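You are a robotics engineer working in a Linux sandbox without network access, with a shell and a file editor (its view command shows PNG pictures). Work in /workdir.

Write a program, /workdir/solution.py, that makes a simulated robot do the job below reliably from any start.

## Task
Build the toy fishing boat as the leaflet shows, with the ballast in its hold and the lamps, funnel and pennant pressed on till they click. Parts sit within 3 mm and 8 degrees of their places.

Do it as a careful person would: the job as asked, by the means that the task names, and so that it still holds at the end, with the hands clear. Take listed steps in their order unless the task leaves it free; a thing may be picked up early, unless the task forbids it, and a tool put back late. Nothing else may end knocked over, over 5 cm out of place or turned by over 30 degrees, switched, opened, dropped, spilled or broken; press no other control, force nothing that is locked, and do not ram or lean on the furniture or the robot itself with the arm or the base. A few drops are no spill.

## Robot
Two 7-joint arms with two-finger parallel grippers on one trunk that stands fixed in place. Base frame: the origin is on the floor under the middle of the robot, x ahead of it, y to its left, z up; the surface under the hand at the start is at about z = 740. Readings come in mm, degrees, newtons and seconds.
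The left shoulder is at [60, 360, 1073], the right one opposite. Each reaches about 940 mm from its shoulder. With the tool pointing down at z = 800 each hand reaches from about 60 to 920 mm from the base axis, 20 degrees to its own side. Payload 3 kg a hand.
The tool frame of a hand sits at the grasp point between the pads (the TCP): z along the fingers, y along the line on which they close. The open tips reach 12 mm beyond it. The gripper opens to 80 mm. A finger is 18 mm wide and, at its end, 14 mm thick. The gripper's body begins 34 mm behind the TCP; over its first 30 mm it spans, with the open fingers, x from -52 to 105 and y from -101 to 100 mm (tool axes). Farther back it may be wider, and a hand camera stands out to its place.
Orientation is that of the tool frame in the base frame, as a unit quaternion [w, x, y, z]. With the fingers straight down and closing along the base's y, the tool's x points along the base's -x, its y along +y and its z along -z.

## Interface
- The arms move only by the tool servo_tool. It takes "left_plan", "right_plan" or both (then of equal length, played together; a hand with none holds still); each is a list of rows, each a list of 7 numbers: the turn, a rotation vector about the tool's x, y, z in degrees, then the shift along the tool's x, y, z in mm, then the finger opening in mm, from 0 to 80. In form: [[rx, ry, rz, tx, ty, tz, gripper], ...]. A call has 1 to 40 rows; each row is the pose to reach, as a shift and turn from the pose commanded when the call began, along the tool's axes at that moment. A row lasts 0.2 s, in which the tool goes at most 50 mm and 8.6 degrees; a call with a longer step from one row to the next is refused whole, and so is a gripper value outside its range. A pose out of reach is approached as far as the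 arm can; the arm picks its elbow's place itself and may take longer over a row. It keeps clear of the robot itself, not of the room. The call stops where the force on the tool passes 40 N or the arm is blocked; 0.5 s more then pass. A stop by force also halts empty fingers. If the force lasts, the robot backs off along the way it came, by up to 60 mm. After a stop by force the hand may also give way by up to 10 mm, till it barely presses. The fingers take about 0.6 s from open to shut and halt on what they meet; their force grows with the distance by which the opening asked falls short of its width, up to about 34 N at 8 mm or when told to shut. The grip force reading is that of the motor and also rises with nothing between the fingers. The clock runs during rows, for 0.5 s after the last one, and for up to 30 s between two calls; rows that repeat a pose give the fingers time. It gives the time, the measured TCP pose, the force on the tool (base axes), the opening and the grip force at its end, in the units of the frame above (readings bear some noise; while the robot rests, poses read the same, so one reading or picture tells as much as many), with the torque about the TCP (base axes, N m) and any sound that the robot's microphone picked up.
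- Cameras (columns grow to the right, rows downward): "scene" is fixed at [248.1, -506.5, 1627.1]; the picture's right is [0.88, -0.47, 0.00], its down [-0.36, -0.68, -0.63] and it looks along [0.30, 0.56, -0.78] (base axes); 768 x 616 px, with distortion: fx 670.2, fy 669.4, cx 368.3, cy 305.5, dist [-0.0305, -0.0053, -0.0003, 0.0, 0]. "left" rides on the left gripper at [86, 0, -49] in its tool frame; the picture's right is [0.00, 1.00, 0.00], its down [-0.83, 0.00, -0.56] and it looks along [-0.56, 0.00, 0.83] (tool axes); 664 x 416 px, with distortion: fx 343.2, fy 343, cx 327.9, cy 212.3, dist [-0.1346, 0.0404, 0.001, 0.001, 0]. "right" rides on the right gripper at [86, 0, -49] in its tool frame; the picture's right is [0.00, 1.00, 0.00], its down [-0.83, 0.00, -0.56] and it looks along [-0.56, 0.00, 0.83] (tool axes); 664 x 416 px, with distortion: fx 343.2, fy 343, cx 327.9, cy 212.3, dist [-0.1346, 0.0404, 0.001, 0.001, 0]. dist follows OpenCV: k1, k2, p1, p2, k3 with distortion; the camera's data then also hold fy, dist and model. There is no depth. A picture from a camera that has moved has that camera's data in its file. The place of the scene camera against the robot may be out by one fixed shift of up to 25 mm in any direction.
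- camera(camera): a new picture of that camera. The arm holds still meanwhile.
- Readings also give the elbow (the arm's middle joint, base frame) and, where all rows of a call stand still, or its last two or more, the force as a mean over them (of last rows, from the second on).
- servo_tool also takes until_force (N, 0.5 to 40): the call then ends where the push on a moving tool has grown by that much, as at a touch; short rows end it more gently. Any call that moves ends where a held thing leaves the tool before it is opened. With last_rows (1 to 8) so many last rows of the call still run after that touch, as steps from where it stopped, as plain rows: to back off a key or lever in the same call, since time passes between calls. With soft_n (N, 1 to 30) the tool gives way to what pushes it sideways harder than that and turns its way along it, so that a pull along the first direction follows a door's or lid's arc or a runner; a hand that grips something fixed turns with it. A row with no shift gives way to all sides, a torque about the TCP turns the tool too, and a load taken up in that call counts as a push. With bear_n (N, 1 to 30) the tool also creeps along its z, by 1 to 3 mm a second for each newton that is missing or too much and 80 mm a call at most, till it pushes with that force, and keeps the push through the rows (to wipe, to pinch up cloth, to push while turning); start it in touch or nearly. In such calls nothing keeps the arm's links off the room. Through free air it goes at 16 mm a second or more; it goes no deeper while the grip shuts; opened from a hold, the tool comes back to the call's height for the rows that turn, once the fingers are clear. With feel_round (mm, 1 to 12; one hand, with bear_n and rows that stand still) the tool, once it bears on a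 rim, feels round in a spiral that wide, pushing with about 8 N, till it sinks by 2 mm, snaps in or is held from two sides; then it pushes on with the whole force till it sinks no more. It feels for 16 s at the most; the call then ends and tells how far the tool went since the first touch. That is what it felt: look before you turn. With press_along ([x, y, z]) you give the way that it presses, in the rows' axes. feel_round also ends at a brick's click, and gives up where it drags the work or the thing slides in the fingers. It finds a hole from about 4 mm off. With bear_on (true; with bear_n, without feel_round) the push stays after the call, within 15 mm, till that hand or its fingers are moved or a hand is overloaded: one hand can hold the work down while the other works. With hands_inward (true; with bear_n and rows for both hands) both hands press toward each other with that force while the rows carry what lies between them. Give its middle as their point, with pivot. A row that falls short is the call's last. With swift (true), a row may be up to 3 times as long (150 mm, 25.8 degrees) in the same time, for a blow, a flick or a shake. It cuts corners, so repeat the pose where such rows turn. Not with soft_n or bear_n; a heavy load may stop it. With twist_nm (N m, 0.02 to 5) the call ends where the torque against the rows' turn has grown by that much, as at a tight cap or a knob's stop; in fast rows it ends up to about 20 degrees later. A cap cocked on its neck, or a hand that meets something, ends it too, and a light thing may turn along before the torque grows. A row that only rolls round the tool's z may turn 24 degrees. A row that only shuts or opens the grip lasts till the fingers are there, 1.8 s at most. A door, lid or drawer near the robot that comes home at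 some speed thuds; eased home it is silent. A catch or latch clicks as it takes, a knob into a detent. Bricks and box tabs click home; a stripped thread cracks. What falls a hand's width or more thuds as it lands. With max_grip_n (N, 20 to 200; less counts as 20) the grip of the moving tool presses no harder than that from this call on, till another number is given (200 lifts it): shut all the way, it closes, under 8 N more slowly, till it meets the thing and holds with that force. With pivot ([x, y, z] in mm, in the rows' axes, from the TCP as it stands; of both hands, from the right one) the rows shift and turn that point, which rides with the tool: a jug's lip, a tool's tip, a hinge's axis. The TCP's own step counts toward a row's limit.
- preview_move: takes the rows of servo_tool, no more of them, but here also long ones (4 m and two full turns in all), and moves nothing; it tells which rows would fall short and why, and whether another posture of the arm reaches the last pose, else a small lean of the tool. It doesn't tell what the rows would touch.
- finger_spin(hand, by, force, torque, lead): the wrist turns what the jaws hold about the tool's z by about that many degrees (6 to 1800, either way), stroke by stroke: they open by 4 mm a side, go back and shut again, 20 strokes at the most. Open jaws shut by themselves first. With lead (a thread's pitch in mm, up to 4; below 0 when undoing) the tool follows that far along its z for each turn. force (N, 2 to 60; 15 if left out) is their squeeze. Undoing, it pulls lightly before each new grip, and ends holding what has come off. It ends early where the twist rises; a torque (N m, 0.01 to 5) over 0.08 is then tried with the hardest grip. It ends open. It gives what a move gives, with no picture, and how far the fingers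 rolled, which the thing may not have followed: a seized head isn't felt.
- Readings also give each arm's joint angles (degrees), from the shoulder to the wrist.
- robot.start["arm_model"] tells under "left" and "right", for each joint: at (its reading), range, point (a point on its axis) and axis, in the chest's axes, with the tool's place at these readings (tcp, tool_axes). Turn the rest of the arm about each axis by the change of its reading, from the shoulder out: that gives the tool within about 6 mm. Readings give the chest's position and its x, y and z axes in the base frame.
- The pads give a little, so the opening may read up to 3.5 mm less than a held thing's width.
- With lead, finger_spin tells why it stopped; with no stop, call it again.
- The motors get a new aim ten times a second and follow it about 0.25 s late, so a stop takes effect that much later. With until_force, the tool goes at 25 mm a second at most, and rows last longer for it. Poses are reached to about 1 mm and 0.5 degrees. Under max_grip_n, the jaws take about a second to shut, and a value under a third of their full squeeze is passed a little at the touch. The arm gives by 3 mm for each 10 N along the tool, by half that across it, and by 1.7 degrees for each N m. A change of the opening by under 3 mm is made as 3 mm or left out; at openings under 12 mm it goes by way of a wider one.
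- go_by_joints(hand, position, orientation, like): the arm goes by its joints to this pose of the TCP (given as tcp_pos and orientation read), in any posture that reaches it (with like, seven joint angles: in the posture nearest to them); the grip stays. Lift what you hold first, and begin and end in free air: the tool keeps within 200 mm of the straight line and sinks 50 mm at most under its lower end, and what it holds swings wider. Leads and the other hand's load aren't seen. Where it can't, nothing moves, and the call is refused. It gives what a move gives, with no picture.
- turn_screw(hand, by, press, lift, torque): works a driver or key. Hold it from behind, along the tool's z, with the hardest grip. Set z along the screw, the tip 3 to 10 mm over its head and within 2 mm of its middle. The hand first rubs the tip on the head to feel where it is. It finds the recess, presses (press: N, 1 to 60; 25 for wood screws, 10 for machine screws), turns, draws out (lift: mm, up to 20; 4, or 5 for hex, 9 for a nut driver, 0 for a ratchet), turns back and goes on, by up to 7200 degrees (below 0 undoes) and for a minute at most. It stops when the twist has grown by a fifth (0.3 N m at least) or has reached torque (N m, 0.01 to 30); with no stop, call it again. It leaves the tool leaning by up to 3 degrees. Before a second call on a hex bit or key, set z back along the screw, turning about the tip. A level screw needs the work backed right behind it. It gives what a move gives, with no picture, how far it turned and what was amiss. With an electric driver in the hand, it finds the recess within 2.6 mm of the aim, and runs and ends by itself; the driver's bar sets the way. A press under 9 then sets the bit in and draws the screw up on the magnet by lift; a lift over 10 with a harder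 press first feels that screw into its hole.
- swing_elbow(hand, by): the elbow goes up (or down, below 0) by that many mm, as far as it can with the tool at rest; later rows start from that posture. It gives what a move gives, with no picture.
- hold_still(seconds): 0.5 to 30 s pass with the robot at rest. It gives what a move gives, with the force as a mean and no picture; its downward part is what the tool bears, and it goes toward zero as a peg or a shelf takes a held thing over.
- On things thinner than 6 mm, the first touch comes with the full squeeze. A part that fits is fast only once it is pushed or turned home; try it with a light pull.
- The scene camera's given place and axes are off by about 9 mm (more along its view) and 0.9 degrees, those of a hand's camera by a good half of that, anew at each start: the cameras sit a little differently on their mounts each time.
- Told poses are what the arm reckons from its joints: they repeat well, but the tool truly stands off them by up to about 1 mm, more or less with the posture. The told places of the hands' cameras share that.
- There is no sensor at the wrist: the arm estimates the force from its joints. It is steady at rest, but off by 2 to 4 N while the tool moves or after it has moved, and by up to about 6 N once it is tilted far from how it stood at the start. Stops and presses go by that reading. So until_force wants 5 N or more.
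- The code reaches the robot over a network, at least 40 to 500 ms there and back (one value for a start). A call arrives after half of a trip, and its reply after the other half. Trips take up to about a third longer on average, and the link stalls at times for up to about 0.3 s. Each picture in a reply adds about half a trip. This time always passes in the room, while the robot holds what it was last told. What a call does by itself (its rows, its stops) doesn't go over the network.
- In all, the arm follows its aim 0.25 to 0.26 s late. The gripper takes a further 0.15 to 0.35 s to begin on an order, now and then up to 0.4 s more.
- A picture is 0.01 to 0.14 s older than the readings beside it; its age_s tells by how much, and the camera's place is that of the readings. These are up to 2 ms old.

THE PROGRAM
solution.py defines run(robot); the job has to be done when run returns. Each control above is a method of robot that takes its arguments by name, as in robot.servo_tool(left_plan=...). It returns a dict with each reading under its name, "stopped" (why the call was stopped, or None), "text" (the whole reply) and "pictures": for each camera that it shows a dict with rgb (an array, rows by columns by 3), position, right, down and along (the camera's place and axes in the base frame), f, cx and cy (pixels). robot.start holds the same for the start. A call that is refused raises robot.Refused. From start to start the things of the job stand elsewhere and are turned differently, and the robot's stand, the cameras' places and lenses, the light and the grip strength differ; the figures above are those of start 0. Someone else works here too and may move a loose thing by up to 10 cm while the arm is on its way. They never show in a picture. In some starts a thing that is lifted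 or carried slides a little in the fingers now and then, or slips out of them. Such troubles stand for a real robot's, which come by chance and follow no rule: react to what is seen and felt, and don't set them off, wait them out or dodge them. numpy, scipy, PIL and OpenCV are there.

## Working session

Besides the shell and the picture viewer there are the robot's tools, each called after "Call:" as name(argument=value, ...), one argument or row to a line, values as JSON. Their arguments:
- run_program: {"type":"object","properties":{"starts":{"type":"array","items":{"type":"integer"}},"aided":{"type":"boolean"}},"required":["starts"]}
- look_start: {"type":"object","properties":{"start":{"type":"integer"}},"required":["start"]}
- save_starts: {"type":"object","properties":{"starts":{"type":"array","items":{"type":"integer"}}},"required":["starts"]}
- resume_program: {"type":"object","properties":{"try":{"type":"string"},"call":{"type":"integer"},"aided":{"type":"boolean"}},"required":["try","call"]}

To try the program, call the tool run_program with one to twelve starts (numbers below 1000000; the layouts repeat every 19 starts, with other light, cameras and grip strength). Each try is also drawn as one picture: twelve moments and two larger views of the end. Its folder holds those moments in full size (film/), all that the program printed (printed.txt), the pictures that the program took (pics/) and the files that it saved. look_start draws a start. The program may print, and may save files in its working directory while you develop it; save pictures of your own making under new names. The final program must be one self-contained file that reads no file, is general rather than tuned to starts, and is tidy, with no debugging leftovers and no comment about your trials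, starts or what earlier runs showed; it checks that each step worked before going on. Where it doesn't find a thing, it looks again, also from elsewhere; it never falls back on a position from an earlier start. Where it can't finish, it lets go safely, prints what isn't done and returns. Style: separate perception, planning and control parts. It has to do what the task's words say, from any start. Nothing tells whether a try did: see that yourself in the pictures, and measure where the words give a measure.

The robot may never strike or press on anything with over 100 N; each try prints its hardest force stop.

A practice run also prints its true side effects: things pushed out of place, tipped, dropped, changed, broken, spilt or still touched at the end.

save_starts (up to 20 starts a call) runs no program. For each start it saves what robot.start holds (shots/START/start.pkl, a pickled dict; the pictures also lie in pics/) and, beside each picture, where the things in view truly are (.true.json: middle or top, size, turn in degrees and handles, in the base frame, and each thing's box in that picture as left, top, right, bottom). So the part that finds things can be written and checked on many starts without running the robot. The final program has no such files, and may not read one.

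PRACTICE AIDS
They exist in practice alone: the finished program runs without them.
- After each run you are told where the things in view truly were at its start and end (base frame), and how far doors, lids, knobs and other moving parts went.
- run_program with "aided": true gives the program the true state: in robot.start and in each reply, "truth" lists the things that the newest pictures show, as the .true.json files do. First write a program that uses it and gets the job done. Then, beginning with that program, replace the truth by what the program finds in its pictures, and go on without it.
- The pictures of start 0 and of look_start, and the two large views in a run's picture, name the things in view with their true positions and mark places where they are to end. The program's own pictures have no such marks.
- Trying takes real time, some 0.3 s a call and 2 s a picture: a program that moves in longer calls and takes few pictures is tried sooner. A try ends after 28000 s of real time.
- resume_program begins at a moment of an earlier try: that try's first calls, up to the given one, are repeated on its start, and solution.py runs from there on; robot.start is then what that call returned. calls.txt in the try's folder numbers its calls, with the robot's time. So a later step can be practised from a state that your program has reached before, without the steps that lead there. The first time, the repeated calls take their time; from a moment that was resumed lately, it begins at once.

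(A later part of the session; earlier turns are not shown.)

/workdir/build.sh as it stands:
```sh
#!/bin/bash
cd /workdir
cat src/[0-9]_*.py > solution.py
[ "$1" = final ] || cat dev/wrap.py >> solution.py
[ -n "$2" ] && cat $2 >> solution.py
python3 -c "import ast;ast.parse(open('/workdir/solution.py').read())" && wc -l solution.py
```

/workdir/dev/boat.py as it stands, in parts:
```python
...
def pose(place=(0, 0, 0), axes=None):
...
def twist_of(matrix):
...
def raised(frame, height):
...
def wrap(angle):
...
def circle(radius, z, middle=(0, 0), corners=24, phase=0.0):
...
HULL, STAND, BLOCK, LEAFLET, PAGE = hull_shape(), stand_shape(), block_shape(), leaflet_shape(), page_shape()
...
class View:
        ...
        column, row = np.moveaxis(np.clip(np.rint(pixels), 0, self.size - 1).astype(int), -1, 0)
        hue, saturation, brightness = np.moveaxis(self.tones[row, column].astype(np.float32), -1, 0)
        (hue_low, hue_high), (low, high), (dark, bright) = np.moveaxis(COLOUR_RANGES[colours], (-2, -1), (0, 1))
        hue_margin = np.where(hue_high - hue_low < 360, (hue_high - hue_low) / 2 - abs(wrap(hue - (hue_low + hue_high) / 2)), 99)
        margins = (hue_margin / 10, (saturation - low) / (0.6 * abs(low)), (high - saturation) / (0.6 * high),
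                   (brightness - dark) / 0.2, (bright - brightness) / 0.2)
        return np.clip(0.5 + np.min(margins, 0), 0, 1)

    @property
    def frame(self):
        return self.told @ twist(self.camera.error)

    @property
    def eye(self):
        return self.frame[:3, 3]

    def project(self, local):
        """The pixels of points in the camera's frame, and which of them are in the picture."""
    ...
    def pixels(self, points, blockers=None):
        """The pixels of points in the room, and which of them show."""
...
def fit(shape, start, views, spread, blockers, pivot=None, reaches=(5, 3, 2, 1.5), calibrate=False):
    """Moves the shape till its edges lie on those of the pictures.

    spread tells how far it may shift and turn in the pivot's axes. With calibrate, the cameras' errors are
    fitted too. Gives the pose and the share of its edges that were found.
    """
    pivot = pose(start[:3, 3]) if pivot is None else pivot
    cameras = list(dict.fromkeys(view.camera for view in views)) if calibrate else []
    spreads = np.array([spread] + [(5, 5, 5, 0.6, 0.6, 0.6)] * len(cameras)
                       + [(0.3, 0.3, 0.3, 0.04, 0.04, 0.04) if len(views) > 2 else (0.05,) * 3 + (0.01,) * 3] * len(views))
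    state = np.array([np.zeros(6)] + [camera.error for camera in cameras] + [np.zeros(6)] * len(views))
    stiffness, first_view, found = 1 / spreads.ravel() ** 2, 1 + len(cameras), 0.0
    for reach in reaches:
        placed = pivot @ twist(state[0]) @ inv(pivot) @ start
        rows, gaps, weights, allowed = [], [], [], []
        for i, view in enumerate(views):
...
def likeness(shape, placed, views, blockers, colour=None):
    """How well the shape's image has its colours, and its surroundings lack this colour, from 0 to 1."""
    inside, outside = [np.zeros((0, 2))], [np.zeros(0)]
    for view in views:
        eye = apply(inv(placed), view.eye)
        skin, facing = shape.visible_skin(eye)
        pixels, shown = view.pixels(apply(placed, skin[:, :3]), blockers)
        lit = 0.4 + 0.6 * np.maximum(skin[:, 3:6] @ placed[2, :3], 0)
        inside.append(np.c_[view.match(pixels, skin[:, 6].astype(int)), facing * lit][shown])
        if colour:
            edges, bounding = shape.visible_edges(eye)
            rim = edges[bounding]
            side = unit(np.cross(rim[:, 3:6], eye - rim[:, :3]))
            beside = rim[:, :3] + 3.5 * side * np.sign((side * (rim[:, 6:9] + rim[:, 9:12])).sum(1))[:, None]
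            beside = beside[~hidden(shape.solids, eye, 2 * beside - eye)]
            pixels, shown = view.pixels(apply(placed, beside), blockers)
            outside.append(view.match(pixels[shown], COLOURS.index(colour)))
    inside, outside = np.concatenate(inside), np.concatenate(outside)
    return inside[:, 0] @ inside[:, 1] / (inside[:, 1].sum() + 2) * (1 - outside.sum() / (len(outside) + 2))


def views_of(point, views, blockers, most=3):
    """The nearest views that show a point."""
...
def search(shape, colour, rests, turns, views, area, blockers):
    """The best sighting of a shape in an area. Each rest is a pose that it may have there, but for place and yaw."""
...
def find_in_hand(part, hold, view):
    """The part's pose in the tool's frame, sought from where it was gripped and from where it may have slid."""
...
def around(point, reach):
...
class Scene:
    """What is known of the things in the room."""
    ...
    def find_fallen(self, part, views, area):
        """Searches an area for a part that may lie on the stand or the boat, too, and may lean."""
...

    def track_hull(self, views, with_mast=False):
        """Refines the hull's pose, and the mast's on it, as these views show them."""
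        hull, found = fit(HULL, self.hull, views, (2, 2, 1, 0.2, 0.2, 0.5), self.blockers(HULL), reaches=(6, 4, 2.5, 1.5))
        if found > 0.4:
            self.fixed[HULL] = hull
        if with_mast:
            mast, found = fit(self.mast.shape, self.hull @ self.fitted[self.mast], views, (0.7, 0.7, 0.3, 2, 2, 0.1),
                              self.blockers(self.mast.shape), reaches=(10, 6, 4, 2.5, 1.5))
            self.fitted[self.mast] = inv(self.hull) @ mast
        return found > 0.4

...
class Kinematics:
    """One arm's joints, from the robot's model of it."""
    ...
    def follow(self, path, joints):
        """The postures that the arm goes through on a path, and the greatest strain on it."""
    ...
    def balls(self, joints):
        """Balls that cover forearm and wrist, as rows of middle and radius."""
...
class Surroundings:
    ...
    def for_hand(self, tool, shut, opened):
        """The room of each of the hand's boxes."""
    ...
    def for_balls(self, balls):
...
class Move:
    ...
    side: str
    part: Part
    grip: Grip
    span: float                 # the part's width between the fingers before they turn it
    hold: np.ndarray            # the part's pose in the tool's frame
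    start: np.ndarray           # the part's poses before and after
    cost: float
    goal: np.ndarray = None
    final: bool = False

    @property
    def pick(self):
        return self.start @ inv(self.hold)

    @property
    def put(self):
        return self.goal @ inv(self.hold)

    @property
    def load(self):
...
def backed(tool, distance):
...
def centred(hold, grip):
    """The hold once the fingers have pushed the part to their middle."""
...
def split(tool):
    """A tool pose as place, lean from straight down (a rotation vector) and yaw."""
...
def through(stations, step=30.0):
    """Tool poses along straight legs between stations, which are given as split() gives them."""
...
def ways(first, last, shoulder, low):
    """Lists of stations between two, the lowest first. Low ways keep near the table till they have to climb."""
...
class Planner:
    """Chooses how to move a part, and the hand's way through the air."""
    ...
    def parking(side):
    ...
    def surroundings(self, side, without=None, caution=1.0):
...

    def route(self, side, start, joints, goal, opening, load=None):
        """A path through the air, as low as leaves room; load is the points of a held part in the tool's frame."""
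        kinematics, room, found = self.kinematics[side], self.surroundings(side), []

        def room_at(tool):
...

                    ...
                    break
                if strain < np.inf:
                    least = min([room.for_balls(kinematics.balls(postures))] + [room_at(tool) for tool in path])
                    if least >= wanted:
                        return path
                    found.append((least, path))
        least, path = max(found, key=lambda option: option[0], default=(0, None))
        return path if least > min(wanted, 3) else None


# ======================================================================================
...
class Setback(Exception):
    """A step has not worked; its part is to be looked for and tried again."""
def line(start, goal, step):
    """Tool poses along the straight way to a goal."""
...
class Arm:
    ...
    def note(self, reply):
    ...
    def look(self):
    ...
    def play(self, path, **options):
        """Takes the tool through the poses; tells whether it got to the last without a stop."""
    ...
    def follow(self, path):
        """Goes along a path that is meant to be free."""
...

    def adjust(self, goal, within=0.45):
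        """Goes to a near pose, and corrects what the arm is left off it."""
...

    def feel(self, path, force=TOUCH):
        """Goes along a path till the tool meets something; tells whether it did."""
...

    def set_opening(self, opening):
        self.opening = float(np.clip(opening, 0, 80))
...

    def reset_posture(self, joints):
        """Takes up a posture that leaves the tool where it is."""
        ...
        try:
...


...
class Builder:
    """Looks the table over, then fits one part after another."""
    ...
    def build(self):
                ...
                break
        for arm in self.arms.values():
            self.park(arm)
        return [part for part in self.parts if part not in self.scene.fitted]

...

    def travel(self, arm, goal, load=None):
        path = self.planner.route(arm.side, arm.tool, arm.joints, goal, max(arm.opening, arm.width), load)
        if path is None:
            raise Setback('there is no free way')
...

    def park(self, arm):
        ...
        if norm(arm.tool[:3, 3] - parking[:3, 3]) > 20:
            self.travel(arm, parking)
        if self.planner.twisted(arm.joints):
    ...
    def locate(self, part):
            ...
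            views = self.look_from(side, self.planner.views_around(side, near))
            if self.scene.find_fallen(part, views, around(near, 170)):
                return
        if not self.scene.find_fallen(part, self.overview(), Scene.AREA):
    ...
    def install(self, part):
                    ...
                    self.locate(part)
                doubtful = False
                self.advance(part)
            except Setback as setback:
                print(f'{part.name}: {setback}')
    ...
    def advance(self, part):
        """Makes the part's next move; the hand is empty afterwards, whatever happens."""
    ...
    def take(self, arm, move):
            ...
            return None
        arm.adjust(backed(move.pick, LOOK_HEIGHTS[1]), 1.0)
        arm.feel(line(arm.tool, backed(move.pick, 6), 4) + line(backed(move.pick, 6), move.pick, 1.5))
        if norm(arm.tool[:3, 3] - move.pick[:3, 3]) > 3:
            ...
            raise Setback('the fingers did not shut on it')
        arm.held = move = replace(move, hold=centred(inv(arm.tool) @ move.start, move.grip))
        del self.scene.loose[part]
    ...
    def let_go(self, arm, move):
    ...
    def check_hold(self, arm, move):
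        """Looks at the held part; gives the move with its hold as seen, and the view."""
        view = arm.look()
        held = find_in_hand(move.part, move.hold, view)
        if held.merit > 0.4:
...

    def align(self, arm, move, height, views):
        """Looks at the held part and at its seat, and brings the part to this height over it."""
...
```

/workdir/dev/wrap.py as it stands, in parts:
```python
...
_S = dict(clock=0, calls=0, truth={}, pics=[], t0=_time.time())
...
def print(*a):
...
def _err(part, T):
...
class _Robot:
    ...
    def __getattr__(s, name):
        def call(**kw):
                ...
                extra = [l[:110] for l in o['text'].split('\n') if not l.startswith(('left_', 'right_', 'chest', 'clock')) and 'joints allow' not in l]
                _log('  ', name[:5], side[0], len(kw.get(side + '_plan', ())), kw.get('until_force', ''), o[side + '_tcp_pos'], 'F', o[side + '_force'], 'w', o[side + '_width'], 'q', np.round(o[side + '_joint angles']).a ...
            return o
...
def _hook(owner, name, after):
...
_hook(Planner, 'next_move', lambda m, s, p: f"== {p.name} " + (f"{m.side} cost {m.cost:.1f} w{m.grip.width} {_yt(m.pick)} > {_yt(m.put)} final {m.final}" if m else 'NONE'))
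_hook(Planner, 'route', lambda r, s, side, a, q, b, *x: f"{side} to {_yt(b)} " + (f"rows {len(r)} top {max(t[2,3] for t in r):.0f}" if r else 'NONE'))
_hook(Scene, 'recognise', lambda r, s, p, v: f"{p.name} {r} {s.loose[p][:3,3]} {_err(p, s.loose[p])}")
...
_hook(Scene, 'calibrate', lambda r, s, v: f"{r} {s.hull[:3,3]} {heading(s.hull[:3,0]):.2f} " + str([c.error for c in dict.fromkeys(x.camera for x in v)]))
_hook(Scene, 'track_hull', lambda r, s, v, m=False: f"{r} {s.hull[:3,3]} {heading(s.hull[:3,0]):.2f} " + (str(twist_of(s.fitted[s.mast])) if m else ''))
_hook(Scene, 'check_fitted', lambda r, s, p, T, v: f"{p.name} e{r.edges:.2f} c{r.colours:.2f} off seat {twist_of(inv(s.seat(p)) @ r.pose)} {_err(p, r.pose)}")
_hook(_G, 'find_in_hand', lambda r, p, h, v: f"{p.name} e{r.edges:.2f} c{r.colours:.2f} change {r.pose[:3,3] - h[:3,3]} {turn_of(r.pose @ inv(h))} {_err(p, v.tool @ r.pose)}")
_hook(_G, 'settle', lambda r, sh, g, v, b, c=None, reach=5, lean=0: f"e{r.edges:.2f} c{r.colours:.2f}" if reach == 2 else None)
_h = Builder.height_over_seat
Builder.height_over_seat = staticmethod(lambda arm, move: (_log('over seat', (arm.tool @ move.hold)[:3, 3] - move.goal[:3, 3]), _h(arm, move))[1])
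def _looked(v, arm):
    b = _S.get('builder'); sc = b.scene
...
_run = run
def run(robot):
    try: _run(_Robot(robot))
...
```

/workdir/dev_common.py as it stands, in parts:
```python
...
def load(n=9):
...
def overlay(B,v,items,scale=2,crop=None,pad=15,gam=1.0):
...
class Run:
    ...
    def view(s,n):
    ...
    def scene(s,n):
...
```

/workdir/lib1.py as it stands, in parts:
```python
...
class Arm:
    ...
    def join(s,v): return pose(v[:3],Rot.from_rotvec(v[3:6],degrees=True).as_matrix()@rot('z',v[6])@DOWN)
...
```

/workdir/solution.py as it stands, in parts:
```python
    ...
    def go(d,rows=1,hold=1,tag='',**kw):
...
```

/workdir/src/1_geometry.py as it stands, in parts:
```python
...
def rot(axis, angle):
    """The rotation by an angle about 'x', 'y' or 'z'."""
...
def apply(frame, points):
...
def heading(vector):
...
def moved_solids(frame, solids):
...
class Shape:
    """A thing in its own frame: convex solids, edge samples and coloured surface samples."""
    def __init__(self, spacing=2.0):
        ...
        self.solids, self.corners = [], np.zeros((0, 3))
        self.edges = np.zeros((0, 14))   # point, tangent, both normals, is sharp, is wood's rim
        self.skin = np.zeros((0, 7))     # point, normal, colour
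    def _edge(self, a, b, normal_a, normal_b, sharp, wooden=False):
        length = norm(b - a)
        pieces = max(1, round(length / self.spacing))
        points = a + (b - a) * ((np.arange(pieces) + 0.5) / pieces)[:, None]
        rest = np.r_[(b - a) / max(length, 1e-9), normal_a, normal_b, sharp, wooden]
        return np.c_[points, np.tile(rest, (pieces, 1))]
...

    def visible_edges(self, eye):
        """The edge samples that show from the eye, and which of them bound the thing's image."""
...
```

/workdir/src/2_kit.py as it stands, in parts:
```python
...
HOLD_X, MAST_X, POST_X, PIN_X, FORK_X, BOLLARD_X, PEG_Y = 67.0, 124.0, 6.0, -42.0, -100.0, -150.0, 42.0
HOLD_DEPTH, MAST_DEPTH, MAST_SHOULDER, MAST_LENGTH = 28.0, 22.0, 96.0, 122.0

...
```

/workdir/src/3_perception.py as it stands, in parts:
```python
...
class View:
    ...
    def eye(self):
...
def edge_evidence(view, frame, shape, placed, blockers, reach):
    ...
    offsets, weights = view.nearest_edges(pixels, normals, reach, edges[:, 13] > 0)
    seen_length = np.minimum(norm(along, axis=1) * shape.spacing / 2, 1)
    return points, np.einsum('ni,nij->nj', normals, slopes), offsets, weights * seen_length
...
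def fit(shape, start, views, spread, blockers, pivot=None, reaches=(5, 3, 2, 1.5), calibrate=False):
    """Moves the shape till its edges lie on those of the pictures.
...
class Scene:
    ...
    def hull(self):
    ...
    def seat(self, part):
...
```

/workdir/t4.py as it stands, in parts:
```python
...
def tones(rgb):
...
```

View /workdir/dev/o.png

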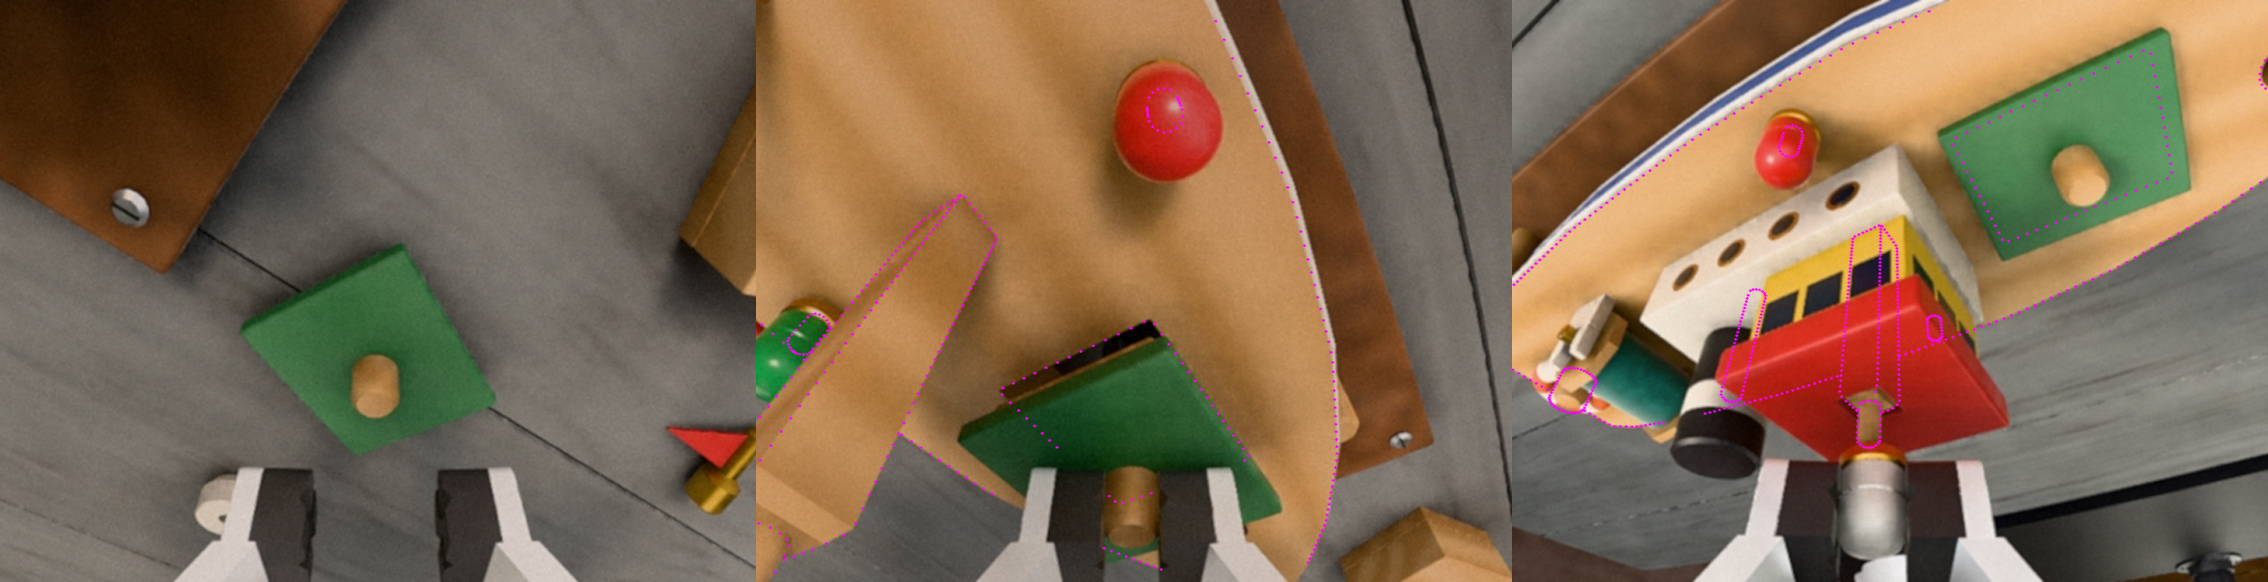

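```bash
cd /workdir && cat t8.py | head -30; cat > t9.py <<'EOF'
from dev_common import *
B=load(); R=Run(B,'016_start2')
n=max(R.P); sc=R.scene(n); v=R.view(n)
st=pickle.load(open('shots/2/start.pkl','rb'))
chest=B.pose(st['chest position'],np.array(st['chest axes']).T)
P=B.Planner({s:B.Kinematics(st['arm_model'][s],chest) for s in B.SIDES},sc)
q=np.array([79,37,-56,110,37,52,49.]); k=P.kinematics['right']; print(k.limits)
room=P.surroundings('right')
first,last=B.split(v.tool),B.split(P.parking('right'))
for s in B.ways(first,last,k.points[0],False):
    path=B.through(s); po,strain=k.follow(path,q)
    print(strain,po[-1],po.min(0),po.max(0),room.for_balls(k.balls(po)),min(room.for_hand(t,0,26).min() for t in path))
R=Run(B,'016_start5'); V=[R.view(n) for n in R.P]
cv2.imwrite('dev/o.png',np.vstack([np.hstack([cv2.resize(v.rgb[...,::-1],None,fx=.6,fy=.6) for v in V[i:i+4]]) for i in (0,4)]))
print([c.cast for c in R.cams.values()])
f=B.search(B.HULL,'wood',[B.pose(797*B.UP)],1,V,B.Scene.AREA,[]); print(f)
EOF
python3 t9.py
```

```text
from dev_common import *
from dataclasses import replace
B=load(); K=B.kit(); cal=pickle.load(open('dev/cal.pkl','rb')); P=pickle.load(open('dev/poses.pkl','rb'))
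def yt(T): return f"y{B.heading(-T[:3,0]):.0f} t{np.degrees(np.arcsin(T[2,0])):.0f}"
def setup(st,name):
    s0=pickle.load(open(f'shots/{st}/start.pkl','rb')); chest=B.pose(s0['chest position'],np.array(s0['chest axes']).T)
    kin={s:B.Kinematics(s0['arm_model'][s],chest) for s in B.SIDES}; t=P[st]['truth']
    sc=B.Scene(); sc.fixed[B.HULL]=cal[st][0]
    sc.fixed[B.LEAFLET]=B.pose(np.r_[t['leaflet']['centre'][:2],740],B.rot('z',t['leaflet']['yaw']+90))@B.pose((-96.5,0,0))
    sc.fixed[B.BLOCK]=B.pose(np.r_[t['mast block']['centre'][:2],740],B.rot('z',t['mast block']['yaw']))
    for p in K: sc.loose[p]=P[st][p.name]
    for p in K:
        if p.name==name: break
        del sc.loose[p]; sc.fitted[p]=np.linalg.inv(sc.hull)@sc.seat(p)
    pl=B.Planner(kin,sc); pl.rooms={s:pl.surroundings(s,p.shape) for s in B.SIDES}
    return pl,sc,p
def why(pl,m):
    room=pl.rooms[m.side]; ap=m.approach; q,s=pl.kinematics[m.side].solve(np.array([ap[0],ap[-1]])); w=m.grip.width
    own=B.Surroundings(np.c_[B.apply(m.start,m.part.shape.cloud),np.zeros(len(m.part.shape.cloud))])
    return f"{m.side[0]} g{m.grip.point} {yt(ap[0])} z{ap[0][2,3]:.1f} s{s.round(1)} arm{room.for_balls(pl.kinematics[m.side].balls(q))-8:.0f} hand{np.min([room.for_hand(a,w,w+8) for a in ap],0).round(0)} own{min(own.for_hand(t,w+3,w+8).min() for t in ap[:3]):.1f} hold {m.hold[:3,2].round(2)}"
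if __name__=='__main__':
    pl,sc,p=setup(0,'pennant'); placed=sc.loose[p]; print(placed, sc.seat(p))
    for m,t in B.picks(p,placed,(-33,-24,46,51)):
        if m.side=='right' and m.grip.point[2] in (9,12): print(why(pl,m))
    print(list((m.cost,yt(m.pick),yt(m.put)) for m in B.islice(pl.erections(p,placed,pl.rooms),3)))
    up=B.pose((450,-200,740),B.rot('z',0))
    print(list((m.cost,yt(m.pick),yt(m.put)) for m in B.islice(pl.fittings(p,up,pl.rooms),3)))
[[-164.  -99. -164.    6. -164.  -33. -209.]
 [ 164.   99.  164.  174.  164.  179.  119.]]
inf [ 140.08   48.79 -155.76  153.04   18.74   73.97  -28.73] [  80.11    7.63 -155.76   99.63    6.72   54.61  -28.73] [142.29  48.79 -58.42 153.04  34.52  73.97  57.44] 25.0 25.0
inf [ 52.33 -69.69 -46.18 149.88 -42.61  91.47  31.11] [ 52.33 -69.69 -83.56  97.42 -42.61  54.87  30.84] [109.23  34.67 -44.2  149.88  34.25  93.52  68.62] 25.0 25.0
inf [ 54.05 -71.31 -46.83 149.65 -43.77  92.92  32.41] [ 54.05 -71.31 -82.06  94.98 -43.77  54.77  31.89] [104.1   34.76 -42.95 149.65  34.36  96.82  69.53] 25.0 25.0
inf [ 55.9  -73.1  -47.45 149.4  -45.    94.55  33.81] [ 55.9  -73.1  -82.15  90.83 -45.    54.79  32.89] [104.76  34.74 -40.98 149.4   34.33 100.99  69.49] 25.0 25.0
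inf [ 146.56   46.98 -161.    153.34   14.44   72.57  -24.62] [  81.68    8.28 -165.69  111.67    7.28   53.81  -25.82] [150.66  62.36 -59.43 156.03  33.92  85.69  66.64] 25.0 25.0
0.159473237152024 [ 58.85 -76.09 -48.29 148.99 -46.93  97.29  36.05] [ 58.85 -76.09 -80.58  84.27 -46.93  54.9   34.56] [102.83  34.64 -38.75 148.99  34.22 106.64  69.77] 25.0 25.0
inf [ 152.97   45.68 -166.34  153.56   10.26   71.58  -20.64] [  82.36   10.1  -172.83  112.7     6.89   53.29  -22.12] [155.67  71.83 -59.8  155.    33.75  98.46  65.06] 25.0 25.0
inf [ 145.78   47.17 -160.37  153.31   14.95   72.72  -25.1 ] [  81.21    6.64 -168.05   94.84    5.12   54.16  -25.9 ] [146.31  56.91 -59.17 153.31  34.03  99.53  68.  ] 25.0 25.0
inf [ 154.21   45.48 -167.38  153.59    9.45   71.43  -19.88] [  82.04    9.81 -175.29  100.35    4.59   53.63  -21.39] [154.79  64.37 -59.66 153.59  33.78 112.52  65.43] 25.0 25.0
[array([-0.02, -0.02], dtype=float32), array([-0.06,  0.01], dtype=float32)]
Sighting(pose=array([[ -0.  ,   1.  ,  -0.  , 660.03],
       [ -1.  ,  -0.  ,  -0.  , 152.73],
       [ -0.  ,   0.  ,   1.  , 795.34],
       [  0.  ,   0.  ,   0.  ,   1.  ]]), edges=np.float64(0.47746331236897277), colours=np.float64(0.16497826102922034))
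```

View /workdir/dev/o.png

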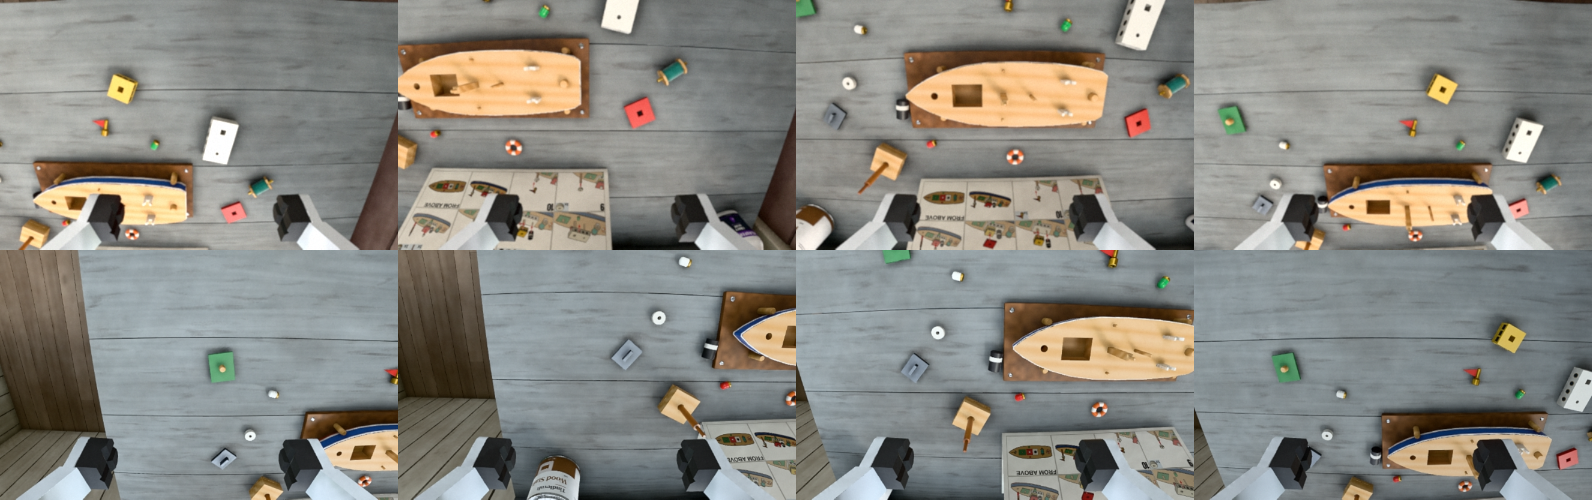

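```bash
cd /workdir && python3 - <<'EOF'
import re
def sub(f,a,b,n=1):
    s=open(f).read(); assert s.count(a)>=1,(f,a); assert n==0 or s.count(a)==n,(f,a,s.count(a)); open(f,'w').write(s.replace(a,b))
g='src/1_geometry.py'; p='src/3_perception.py'; k='src/2_kit.py'
sub(g,"# point, tangent, both normals, is sharp, is wood's rim","# point, piece of edge, both normals, is sharp, is wood's rim")
sub(g,"rest = np.r_[(b - a) / max(length, 1e-9), normal_a","rest = np.r_[(b - a) / pieces, normal_a")
sub(g,"""        length = norm(b - a)
        pieces = max(1, round(length / self.spacing))
""","""        pieces = max(1, round(norm(b - a) / self.spacing))
""")
sub(g,'''    def visible_edges(self, eye):''','''    def join(self, other, placed):
        """Takes over the solids and edges of another shape in this pose."""
        vectors = other.edges[:, 3:12].reshape(-1, 3, 3) @ placed[:3, :3].T
        edges = np.c_[apply(placed, other.edges[:, :3]), vectors.reshape(-1, 9), other.edges[:, 12:]]
        self.solids, self.edges = self.solids + moved_solids(placed, other.solids), np.r_[self.edges, edges]
        return self

    def visible_edges(self, eye):''')
sub(p,"np.minimum(norm(along, axis=1) * shape.spacing / 2, 1)","np.minimum(norm(along, axis=1) / 2, 1)")
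sub(k,"28.0, 22.0, 96.0, 122.0","28.0, 28.0, 96.0, 122.0")
open('ed.py','w').write('''def sub(f,a,b,n=1):
    import glob
    f=glob.glob(f'/workdir/src/{f}_*.py')[0] if isinstance(f,int) else f
    s=open(f).read(); assert s.count(a)>=1,(f,a); assert n==0 or s.count(a)==n,(f,a,s.count(a)); open(f,'w').write(s.replace(a,b))
def between(f,a,b,new):
    import glob
    f=glob.glob(f'/workdir/src/{f}_*.py')[0] if isinstance(f,int) else f
    s=open(f).read(); assert s.count(a)==1,(f,a,s.count(a)); i=s.index(a); j=s.index(b,i+1) if b else len(s); open(f,'w').write(s[:i]+new+s[j:])
''')
EOF
cat > t10.py <<'EOF'
from dev_common import *
import re
B=load(); inv=np.linalg.inv
cases=[]
for name in ('016_start2','016_start0'):
    R=Run(B,name); last=None; views=[]
    for l in open(R.dir+'/log.txt'):
        w=l.split(); 
        if len(w)<3 or not w[0].isdigit(): continue
        n=int(w[0])
        if w[2]=='calibrate': cal=R.P[min(k for k in R.P if k>n)]['hull']
        if w[2]=='next_move': views=[]
        if w[2]=='track_hull': views.append(n)
        if w[2]=='over': last=np.array(re.findall(r'-?[\d.]+',l.split('seat')[1]),float)
        if w[2]=='check_fitted':
            part=R.K[l.split('check_fitted ')[1].split(' e')[0]]
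            if part.name=='mast': last[2]+=6
            sc=R.scene(views[0]); true=R.scene(n).seat(part)[:3,3]+last-[0,0,1.3*part.snaps]
            cases.append((part,sc,[R.view(views[0]),R.view(views[1])],true,cal))
def whole(sc,names):
    w=B.Shape().join(B.HULL,np.eye(4))
    for p,T in sc.fitted.items():
        if p.name in names or p.snaps: w.join(p.shape,T)
    return w
res={}
for part,sc,V,true,cal in cases:
    row=f'{part.name[:10]:10s}'
    for key,names,spread in (('hull',None,(2,2,1,.2,.2,.5)),('all',1,(2,2,1,.2,.2,.5)),('all.15',1,(1,1,.15,.03,.03,.3)),('all.05',1,(.5,.5,.05,.02,.02,.3))):
        names=('deck house','wheelhouse','roof','hatch cover','lifebuoy') if names else None
        shape=whole(sc,names) if names else B.HULL
        blockers=[s for p,T in sc.fitted.items() if not(names and (p.name in names or p.snaps)) for s in B.moved_solids(sc.hull@T,p.shape.solids)]
        fing=[v.fingers for v in V]
        for v in V: v.fingers=v.fingers+B.moved_solids(B.pose(true+[0,0,0])@B.pose((0,0,0))@B.pose(v.tool[:3,3]-V[1].tool[:3,3]+[0,0,part.lead+4],sc.hull[:3,:3]),part.shape.solids)
        start=B.pose(np.r_[sc.hull[:2,3],797.3],B.rot('z',B.heading(sc.hull[:3,0])))
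        T,f=B.fit(shape,start,V,spread,blockers,reaches=(6,4,2.5,1.5))
        for v,x in zip(V,fing): v.fingers=x
        e=B.apply(T,part.seat)-true; e=np.r_[(V[1].tool[:2,:2]/np.linalg.norm(V[1].tool[:2,:2],axis=0)).T@e[:2],e[2]]; res.setdefault(key,[]).append(e); row+=f' | {e[0]:5.1f}{e[1]:5.1f}{e[2]:5.1f} {f:.2f}'
    print(row)
for k,e in res.items(): print(k,np.mean(e,0),np.sqrt(np.mean(np.square(e),0)))
EOF
python3 t10.py
```

```text
ballast    |   1.0  0.9  0.8 0.95 |   1.0  0.9  0.8 0.95 |   0.9  0.9  0.6 0.97 |   0.5  0.8  0.2 0.85
starboard  |   1.2  0.0  0.6 0.86 |   1.2  0.0  0.6 0.86 |   1.2 -0.0  0.5 0.86 |   1.1 -0.1  0.1 0.78
port lamp  |  -0.2  0.4 -0.0 0.85 |  -0.2  0.4  0.1 0.86 |  -0.3  0.4 -0.2 0.82 |  -0.2  0.4 -0.7 0.62
hatch cove |   0.3 -0.3 -0.3 0.98 |   0.3 -0.2 -0.2 0.87 |   0.2 -0.4 -0.7 0.85 |  -0.0 -0.2 -1.0 0.77
net drum   |   0.4  0.1 -0.1 0.92 |   0.4  0.1 -0.1 0.81 |   0.4  0.0 -0.3 0.80 |   0.3 -0.2 -0.6 0.75
lifebuoy   |  -0.3 -0.1 -0.2 0.87 |  -0.3 -0.1 -0.2 0.87 |  -0.8 -0.0 -1.0 0.73 |  -0.9  0.2 -1.1 0.65
deck house |  -1.1  0.3  1.3 0.95 |   0.0  0.1  1.2 0.80 |  -0.0  0.1  0.3 0.73 |  -0.1 -0.0  0.3 0.71
funnel     |   0.4 -0.1 -0.5 0.90 |   0.3 -0.0 -0.8 0.73 |   0.2  0.0 -0.8 0.71 |   0.1  0.0 -1.0 0.70
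wheelhouse |   1.4 -0.3  1.4 0.86 |   0.9 -0.4  0.9 0.75 |   0.7 -0.5  0.1 0.68 |   0.8 -0.5  0.0 0.67
roof       |   1.8  0.3  1.9 0.93 |   1.3  0.2  1.5 0.73 |   1.1  0.2  0.6 0.68 |   1.1  0.2  0.5 0.69
roof lamp  |   1.7  0.6  0.7 0.94 |   1.8  0.4  0.6 0.69 |   1.6  0.6  0.4 0.66 |   1.4  0.5  0.2 0.66
mast       |  -0.1 -0.1 -1.0 0.93 |   0.3  0.1 -0.8 0.74 |   0.4  0.1 -1.2 0.71 |   0.3  0.0 -1.4 0.66
ballast    |   1.3  0.9  0.2 0.93 |   1.3  0.9  0.2 0.93 |   1.2  0.9  0.3 0.94 |   1.2  0.9  0.4 0.93
starboard  |   1.1  0.4  0.8 0.88 |   1.1  0.4  0.8 0.88 |   1.1  0.5  0.7 0.88 |   1.1  0.5  0.6 0.88
port lamp  |  -0.1 -0.1 -0.5 0.92 |  -0.1 -0.2 -0.5 0.90 |  -0.1 -0.1 -0.5 0.90 |  -0.1 -0.1 -0.5 0.90
hatch cove |   0.6  0.1 -0.7 0.95 |   0.6  0.1 -0.6 0.94 |   0.7  0.2 -0.6 0.92 |   0.7  0.2 -0.6 0.92
net drum   |   0.3 -0.2  0.3 0.93 |   0.3 -0.2  0.4 0.82 |   0.4 -0.3  0.6 0.80 |   0.5 -0.1  1.0 0.74
lifebuoy   |   0.1 -0.2  0.3 0.80 |   0.1 -0.2  0.3 0.76 |   0.2 -0.2  0.5 0.74 |   0.2 -0.2  0.6 0.74
deck house |   0.5  0.3  2.0 1.00 |  -0.9  0.4  2.1 0.78 |  -0.3  0.6  1.4 0.71 |  -0.5  0.5  1.4 0.72
funnel     |   0.5 -0.2 -0.4 0.81 |   0.3 -0.0 -0.6 0.76 |   0.4 -0.0 -0.2 0.72 |   0.4  0.0 -0.1 0.72
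wheelhouse |   1.2  0.3  1.3 0.91 |   0.2  0.3  0.7 0.73 |   0.6  0.3  1.1 0.70 |   0.6  0.3  1.1 0.70
roof       |   1.7 -0.0  1.6 0.87 |   1.2  0.0  1.5 0.74 |   0.9  0.0  0.9 0.70 |   0.8  0.0  0.8 0.69
hull [0.61 0.13 0.42] [0.96 0.37 0.95]
all [0.5  0.14 0.35] [0.81 0.35 0.86]
all.15 [0.49 0.14 0.11] [0.76 0.38 0.7 ]
all.05 [0.42 0.15 0.02] [0.72 0.36 0.76]
```

```bash
cd /workdir && cat > t9.py <<'EOF'
from dev_common import *
B=load()
for name in ('016_start2','016_start0'):
    R=Run(B,name); last=None
    for n,p in R.P.items():
        t=p['truth'].get('net drum')
        if t and (t['tilt'],t['centre'])!=last: print(n,t['centre'],t['tilt'],t['yaw'],t.get('size'),end='; '); last=(t['tilt'],t['centre'])
    print()
R=Run(B,'016_start2'); v=R.view(243); sc=R.scene(245); K=R.K
a=overlay(B,v,[(K['net drum'].shape,sc.hull@sc.fitted[K['net drum']])],3,None,40)
cv2.imwrite('dev/o.png',a)
R=Run(B,'016_start5'); V=[R.view(n) for n in R.P]; T=B.pose((660,150,797),B.rot('z',-90))
for v in V:
    px,sh=v.pixels(B.apply(T,B.HULL.skin[B.HULL.skin[:,5]>.9,:3]),[]); px=px[sh].astype(int)
    if len(px): print(np.percentile(v.tones[px[:,1],px[:,0]].astype(float),[10,50,90],axis=0).T.ravel(), B.likeness(B.HULL,T,[v],[]),B.likeness(B.HULL,T,[v],[],'wood'))
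EOF
python3 t9.py
```

```text
3 [718.0, 221.0, 755.0] 0 -64.0 [30.0, 64.0, 30.0]; 233 [608.0, 149.0, 848.0] 0 90.0 [30.0, 64.0, 30.0]; 238 [610.0, 150.0, 830.0] 0 90.0 [30.0, 64.0, 30.0]; 243 [611.0, 150.0, 814.0] 9 90.0 [30.0, 64.0, 30.0]; 429 [612.0, 150.0, 814.0] 9 90.0 [30.0, 64.0, 30.0]; 444 [611.0, 150.0, 814.0] 9 90.0 [30.0, 64.0, 30.0]; 493 [612.0, 150.0, 814.0] 9 90.0 [30.0, 64.0, 30.0]; 503 [611.0, 150.0, 814.0] 9 90.0 [30.0, 64.0, 30.0]; 636 [611.0, 151.0, 814.0] 9 90.0 [30.0, 64.0, 30.0]; 
3 [700.0, 325.0, 755.0] 0 121.0 [30.0, 64.0, 30.0]; 380 [611.0, 199.0, 848.0] 0 -90.0 [30.0, 64.0, 30.0]; 385 [611.0, 199.0, 829.0] 0 -90.0 [30.0, 64.0, 30.0]; 397 [611.0, 199.0, 814.0] 9 -90.0 [30.0, 64.0, 30.0]; 
[-70.06 -65.81 -44.09   0.19   0.29   0.37   0.07   0.33   0.39] 0.6241169658770717 0.6241169658770717
[-55.   -52.53 -50.41   0.29   0.36   0.44   0.19   0.32   0.38] 0.9189332567437647 0.28019144518360833
[-54.44 -51.67 -49.22   0.28   0.35   0.42   0.18   0.3    0.35] 0.893463353488069 0.893463353488069
[-57.25 -54.97 -46.58   0.23   0.31   0.4    0.02   0.29   0.35] 0.7165917838744685 0.69104023388856
[-53.41 -48.16 -46.44   0.24   0.29   0.4    0.06   0.26   0.3 ] 0.6270408151648079 0.6114898135732355
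[-53.81 -51.44 -43.43   0.22   0.34   0.41   0.21   0.27   0.33] 0.6721958665195013 0.6721958665195013
[-56.09 -52.06 -49.53   0.28   0.35   0.44   0.1    0.29   0.35] 0.8593731276664113 0.8593731276664113
[-52.97 -49.53 -47.47   0.26   0.31   0.38   0.12   0.27   0.34] 0.7261446719794591 0.5878007050132177
```

View /workdir/dev/o.png

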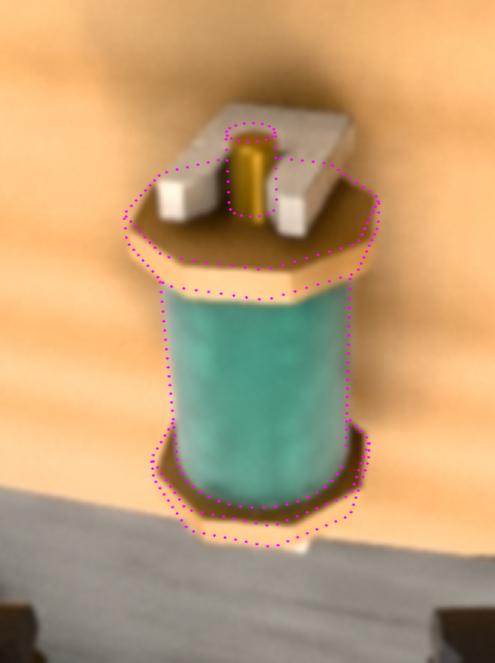

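```bash
cd /workdir && python3 - <<'EOF'
from ed import *
# perception
sub(3,"""        if colour:
            edges, bounding""","""        if colour and shape is not HULL:
            edges, bounding""")
sub(3,"""    pivot = pose(start[:3, 3]) if pivot is None else pivot
    cameras""","""    if not views:
        return start, 0.0
    pivot = pose(start[:3, 3]) if pivot is None else pivot
    cameras""")
between(3,"    def track_hull(self, views, with_mast=False):",None,'''    def track_boat(self, views):
        """Refines the hull's pose by its own edges and those of the parts on it; tells whether the views show it."""
        boat, others = Shape().join(HULL, np.eye(4)), []
        for part, placed in self.fitted.items():
            if part.name in ('net drum', 'mast') or part.on_mast:
                others += moved_solids(self.hull @ placed, part.shape.solids)
            else:
                boat.join(part.shape, placed)
        level = pose(np.r_[self.hull[:2, 3], TABLE_Z + DECK_HEIGHT], rot('z', heading(self.hull[:3, 0])))
        for shift, reaches in ((1, (6, 4, 2.5, 1.5)), (6, (24, 16, 10, 6, 4, 2.5, 1.5))):
            hull, found = fit(boat, level, views, (shift, shift, 0.2, 0.03, 0.03, 0.3 * shift), others, reaches=reaches)
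            if found > 0.4:
                self.fixed[HULL] = hull
                return True
        return False

    def track_mast(self, views):
        """Refines how the mast leans in its hole; tells whether the views show it."""
        mast, rig = self.mast, Shape().join(self.mast.shape, np.eye(4))
        riders = [part for part in self.fitted if part.on_mast]
        for part in riders:
            rig.join(part.shape, pose(part.seat))
        solids = [solid for part, placed in self.fitted.items() if part is not mast and not part.on_mast
                  for solid in moved_solids(self.hull @ placed, part.shape.solids)]
        placed, found = fit(rig, self.hull @ pose(mast.seat), views, (0.3, 0.3, 0.1, 2, 2, 0.01),
                            solids + moved_solids(self.hull, HULL.solids), reaches=(16, 10, 6, 4, 2.5, 1.5))
        if found > 0.4:
            self.fitted[mast] = inv(self.hull) @ placed
            self.fitted.update({part: self.fitted[mast] @ pose(part.seat) for part in riders})
        return found > 0.4

    def confirm(self, part, goal, views):
        """Notes a part as fitted if the views show it on its seat, turned about as the goal is."""
        seen, edges = fit(part.shape, goal, views, (2, 2, 1, 2, 2, 4), self.blockers(part.shape), reaches=(8, 5, 3, 2, 1.5))
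        off = twist_of(inv(goal) @ seen)
        if edges > 0.5 and norm(off[:3]) < 3.5 and norm(off[3:5]) < 8:
            self.note_fitted(part, goal @ pose(axes=rot('z', off[5])))
        return part in self.fitted

    def note_fitted(self, part, goal):
        self.fitted[part] = inv(self.hull) @ (goal if part.turns else self.seat(part))
        self.loose.pop(part, None)

''')
# planning
between(4,"PECKS = ","\n\n","PECKS = np.r_[np.zeros((2, 3)), circle(1.0, 0, corners=4), circle(1.8, 0, corners=6, phase=0.5)]")
sub(4,'''    @property
    def load(self):''','''    def over(self, height, offset=(0, 0, 0)):
        """The tool's pose with the part so far from its goal along its own z."""
        return self.goal @ pose(height * UP + offset) @ inv(self.hold)

    @property
    def load(self):''')
sub(4,"""    final: bool = False

""","""    final: bool = False
    gripped: np.ndarray = None  # the hold as it was when the fingers shut

""")
between(4,"                if strain < np.inf:\n                    least = min([room.for_balls(kin",None,'''                least = min([room.for_balls(kinematics.balls(postures))] + [room_at(tool) for tool in path])
                if least >= wanted and strain < np.inf:
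                    return path
                if least > min(wanted, 3) and (strain < np.inf or doubtful):
                    found.append((strain < np.inf, min(least, wanted), path))
        return max(found, key=lambda option: option[:2])[2] if found else None

''')
sub(4,'''opening, load=None):
        """A path through the air, as low as leaves room; load is the points of a held part in the tool's frame."""''',
'''opening, load=None, doubtful=False):
        """A path through the air, as low as leaves room; load is the points of a held part in the tool's frame.

        With doubtful, a path will do on which the arm's model comes near a limit.
        """''')
# control
between(5,"    def adjust(self","    def feel(self","")
sub(5,'''    def set_opening(self''','''    def feel_round(self, down):
        """Bears on a rim in this direction, and circles on it till the held part sinks."""
        self.play([self.tool], bear_n=9, feel_round=3.5, press_along=(down @ self.tool[:3, :3]).tolist())

    def set_opening(self''')
sub(5,'''    def reset_posture(self''','''    def raise_elbow(self):
        try:
            self.note(self.robot.swing_elbow(hand=self.side, by=150))
        except self.robot.Refused as refusal:
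            raise Setback(f'the elbow would not rise: {refusal}') from None

    def reset_posture(self''')
# job
sub(6,'''    def travel(self, arm, goal, load=None):
        path = self.planner.route(arm.side, arm.tool, arm.joints, goal, max(arm.opening, arm.width), load)
''','''    def travel(self, arm, goal, load=None, doubtful=False):
        if abs(arm.joints[2]) > 35:
            arm.raise_elbow()
        path = self.planner.route(arm.side, arm.tool, arm.joints, goal, max(arm.opening, arm.width), load, doubtful)
''')
sub(6,"self.travel(arm, parking)","self.travel(arm, parking, doubtful=True)")
sub(6,"        arm.adjust(backed(move.pick, LOOK_HEIGHTS[1]), 1.0)\n        arm.feel(line(arm.tool, backed(move.pick, 6), 4) + line(backed(move.pick, 6), move.pick, 1.5))",
"        far, near = backed(move.pick, LOOK_HEIGHTS[1] - 8), backed(move.pick, 6)\n        arm.feel(line(arm.tool, far, 4) + line(far, near, 4) + line(near, move.pick, 1.5))")
sub(6,"        arm.held = move = replace(move, hold=centred(inv(arm.tool) @ move.start, move.grip))",
"        hold = centred(inv(arm.tool) @ move.start, move.grip)\n        arm.held = move = replace(move, hold=hold, gripped=hold)")
sub(6,"find_in_hand(move.part, move.hold, view)","find_in_hand(move.part, move.gripped, view)")
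between(6,"    def align(self","def run(robot)",'''    def align(self, arm, move, views):
        """Looks at the held part and at its seat; gives the move as it has to be."""
        move, view = self.check_hold(arm, move)
        views[1:] = [view]
        spin = inv(self.scene.seat(move.part)) @ move.goal
        if not self.scene.track_boat(views) and not move.part.on_mast:
            raise Setback('the boat is not where it was')
        if move.part.on_mast and not self.scene.track_mast(views[-1:]):
            raise Setback('the mast is not where it was')
        return replace(move, goal=self.scene.seat(move.part) @ spin)

    def insert(self, arm, move, offset):
        """Lowers the held part, and feels for the opening where it stands on a rim; tells whether it got down."""
        part, low = move.part, 3.5 + move.part.snaps
        above = move.over(part.lead + 3, offset)
        arm.feel(line(arm.tool, above, 1.5) + line(above, move.over(-5, offset), 1.5))
        for _ in range(0 if part.on_mast else 3):
            height = self.height_over_seat(arm, move)
            if height > low:
                arm.feel_round(-move.goal[:3, 2])
            if self.height_over_seat(arm, move) > height - 1.5:
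                break
        return self.height_over_seat(arm, move) < low

    def fit(self, arm, move):
        """Brings the held part to its seat, presses it home and lets go."""
        part, views = move.part, []
        self.travel(arm, move.over(part.lead + 22), move.load)
        move = self.align(arm, move, views)
        arm.move(move.over(part.lead + 5), 12)
        arm.clicked = False
        for offset in PECKS if part.on_mast else PECKS[::4]:
            move = self.align(arm, move, views)
            if self.insert(arm, move, offset):
                break
            arm.move(raised(arm.tool, part.lead + 5 - self.height_over_seat(arm, move)), 4)
        else:
            raise Setback('it does not go onto its seat')
        for force in (18, 25, 32) if part.snaps else ():
            if not arm.clicked:
                arm.feel(line(arm.tool, pose(-23 * move.goal[:3, 2]) @ arm.tool, 1.1), force)
        if part.snaps and not arm.clicked:
            raise Setback('it does not click')
        self.let_go(arm, move)
        if part.snaps:
            self.scene.note_fitted(part, move.goal)
        elif not self.scene.confirm(part, move.goal, [arm.look()]):
            raise Setback('it is not seen on its seat')

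    @staticmethod
    def height_over_seat(arm, move):
        return (inv(move.goal) @ arm.tool @ move.hold)[2, 3]


''')
sub(6,'''            if self.scene.find_fallen(part, views, around(near, 170)):
                return''','''            seat = self.scene.seat(part)
            if not part.snaps and self.scene.confirm(part, seat, views_of(seat[:3, 3], views, [])):
                return
            if self.scene.find_fallen(part, views, around(near, 170)):
                return''')
sub(6,'''                doubtful = False
                self.advance(part)''','''                doubtful = False
                if part not in self.scene.fitted:
                    self.advance(part)''')
sub(6,'''        for arm in self.arms.values():
            self.park(arm)
        return''','''        for arm in self.arms.values():
            self.park(arm)
        return''')
w='dev/wrap.py'
between(w,"_hook(Scene, 'track_hull'","_hook(_G, 'find_in_hand'",'''_hook(Scene, 'track_boat', lambda r, s, v: f"{r} {s.hull[:3,3]} {heading(s.hull[:3,0]):.2f} ")
_hook(Scene, 'track_mast', lambda r, s, v: f"{r} {twist_of(s.fitted[s.mast])} {_err(s.mast, s.hull @ s.fitted[s.mast])}")
_hook(Scene, 'confirm', lambda r, s, p, T, v: f"{p.name} {r} {_S.get('fit', '')} {_err(p, T)}")
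_hook(_G, 'fit', lambda r, sh, T, *a, **k: _S.update(fit=f"e{r[1]:.2f} off {twist_of(inv(T) @ r[0])}"))
''')
between(w,"_h = Builder.height_over_seat","def _looked",'''_hook(Builder, 'insert', lambda r, s, arm, move, off: f"{move.part.name} {r} {(arm.tool @ move.hold)[:3, 3] - move.goal[:3, 3]}")
''')
sub(w,"lambda r, s, side, a, q, b, *x:","lambda r, s, side, a, q, b, *x, **k:")
sub(w,"kw.get('until_force', '')","kw.get('until_force', 'feel' if 'feel_round' in kw else '')")
EOF
./build.sh && python3 -m pyflakes solution.py 2>/dev/null | head; cat > sm.sh <<'EOF'
#!/bin/bash
# short summary of a run
f=$(ls -d /workdir/runs/$1*/log.txt | head -1)
grep -E "PRINT|REFUSED| insert | confirm |feel |next_move|swing|go_by|find_fallen|snap" $f | python3 -c "
import sys,re
o=''
for l in sys.stdin:
    w=l.split()
    if 'next_move' in l:
        m=re.search(r'== (.*) (left|right) cost ([\d.]+).*final (\w+)',l)
        o+='\n'+w[0]+' '+(m[1]+' '+m[2][0]+m[3]+(' ' if m[4]=='True' else ' move') if m else l[12:].strip())
    elif ' insert ' in l: o+=' in'+('+' if 'True' in l else '-')+re.sub(' +',' ',l[l.index('['):l.index(']')+1])
    elif ' confirm ' in l: o+=' '+('ok ' if 'True' in l else 'NOT ')+re.search(r'e\d\.\d+',l)[0]
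    elif ' feel ' in l: o+=' FR'+('' if 'it sank' in l else '('+l.split(' el ')[1][4:70].strip()+')')+(' SNAP' if 'snap' in l else '')
    elif 'snap' in l: o+=' snap'+w[5]
    elif 'swing' in l and 'REF' not in l: o+=' sw'
    elif 'go_by' in l and 'REF' not in l: o+=' gj'
    else: o+='\n   '+re.sub(' +',' ',l.strip())[:150]
print(re.sub(r'\n\d+ ([\w ]+ [lr][\d.]+ move)',r' | \1',o))
"
EOF
chmod +x sm.sh
```

```text
1863 solution.py
```

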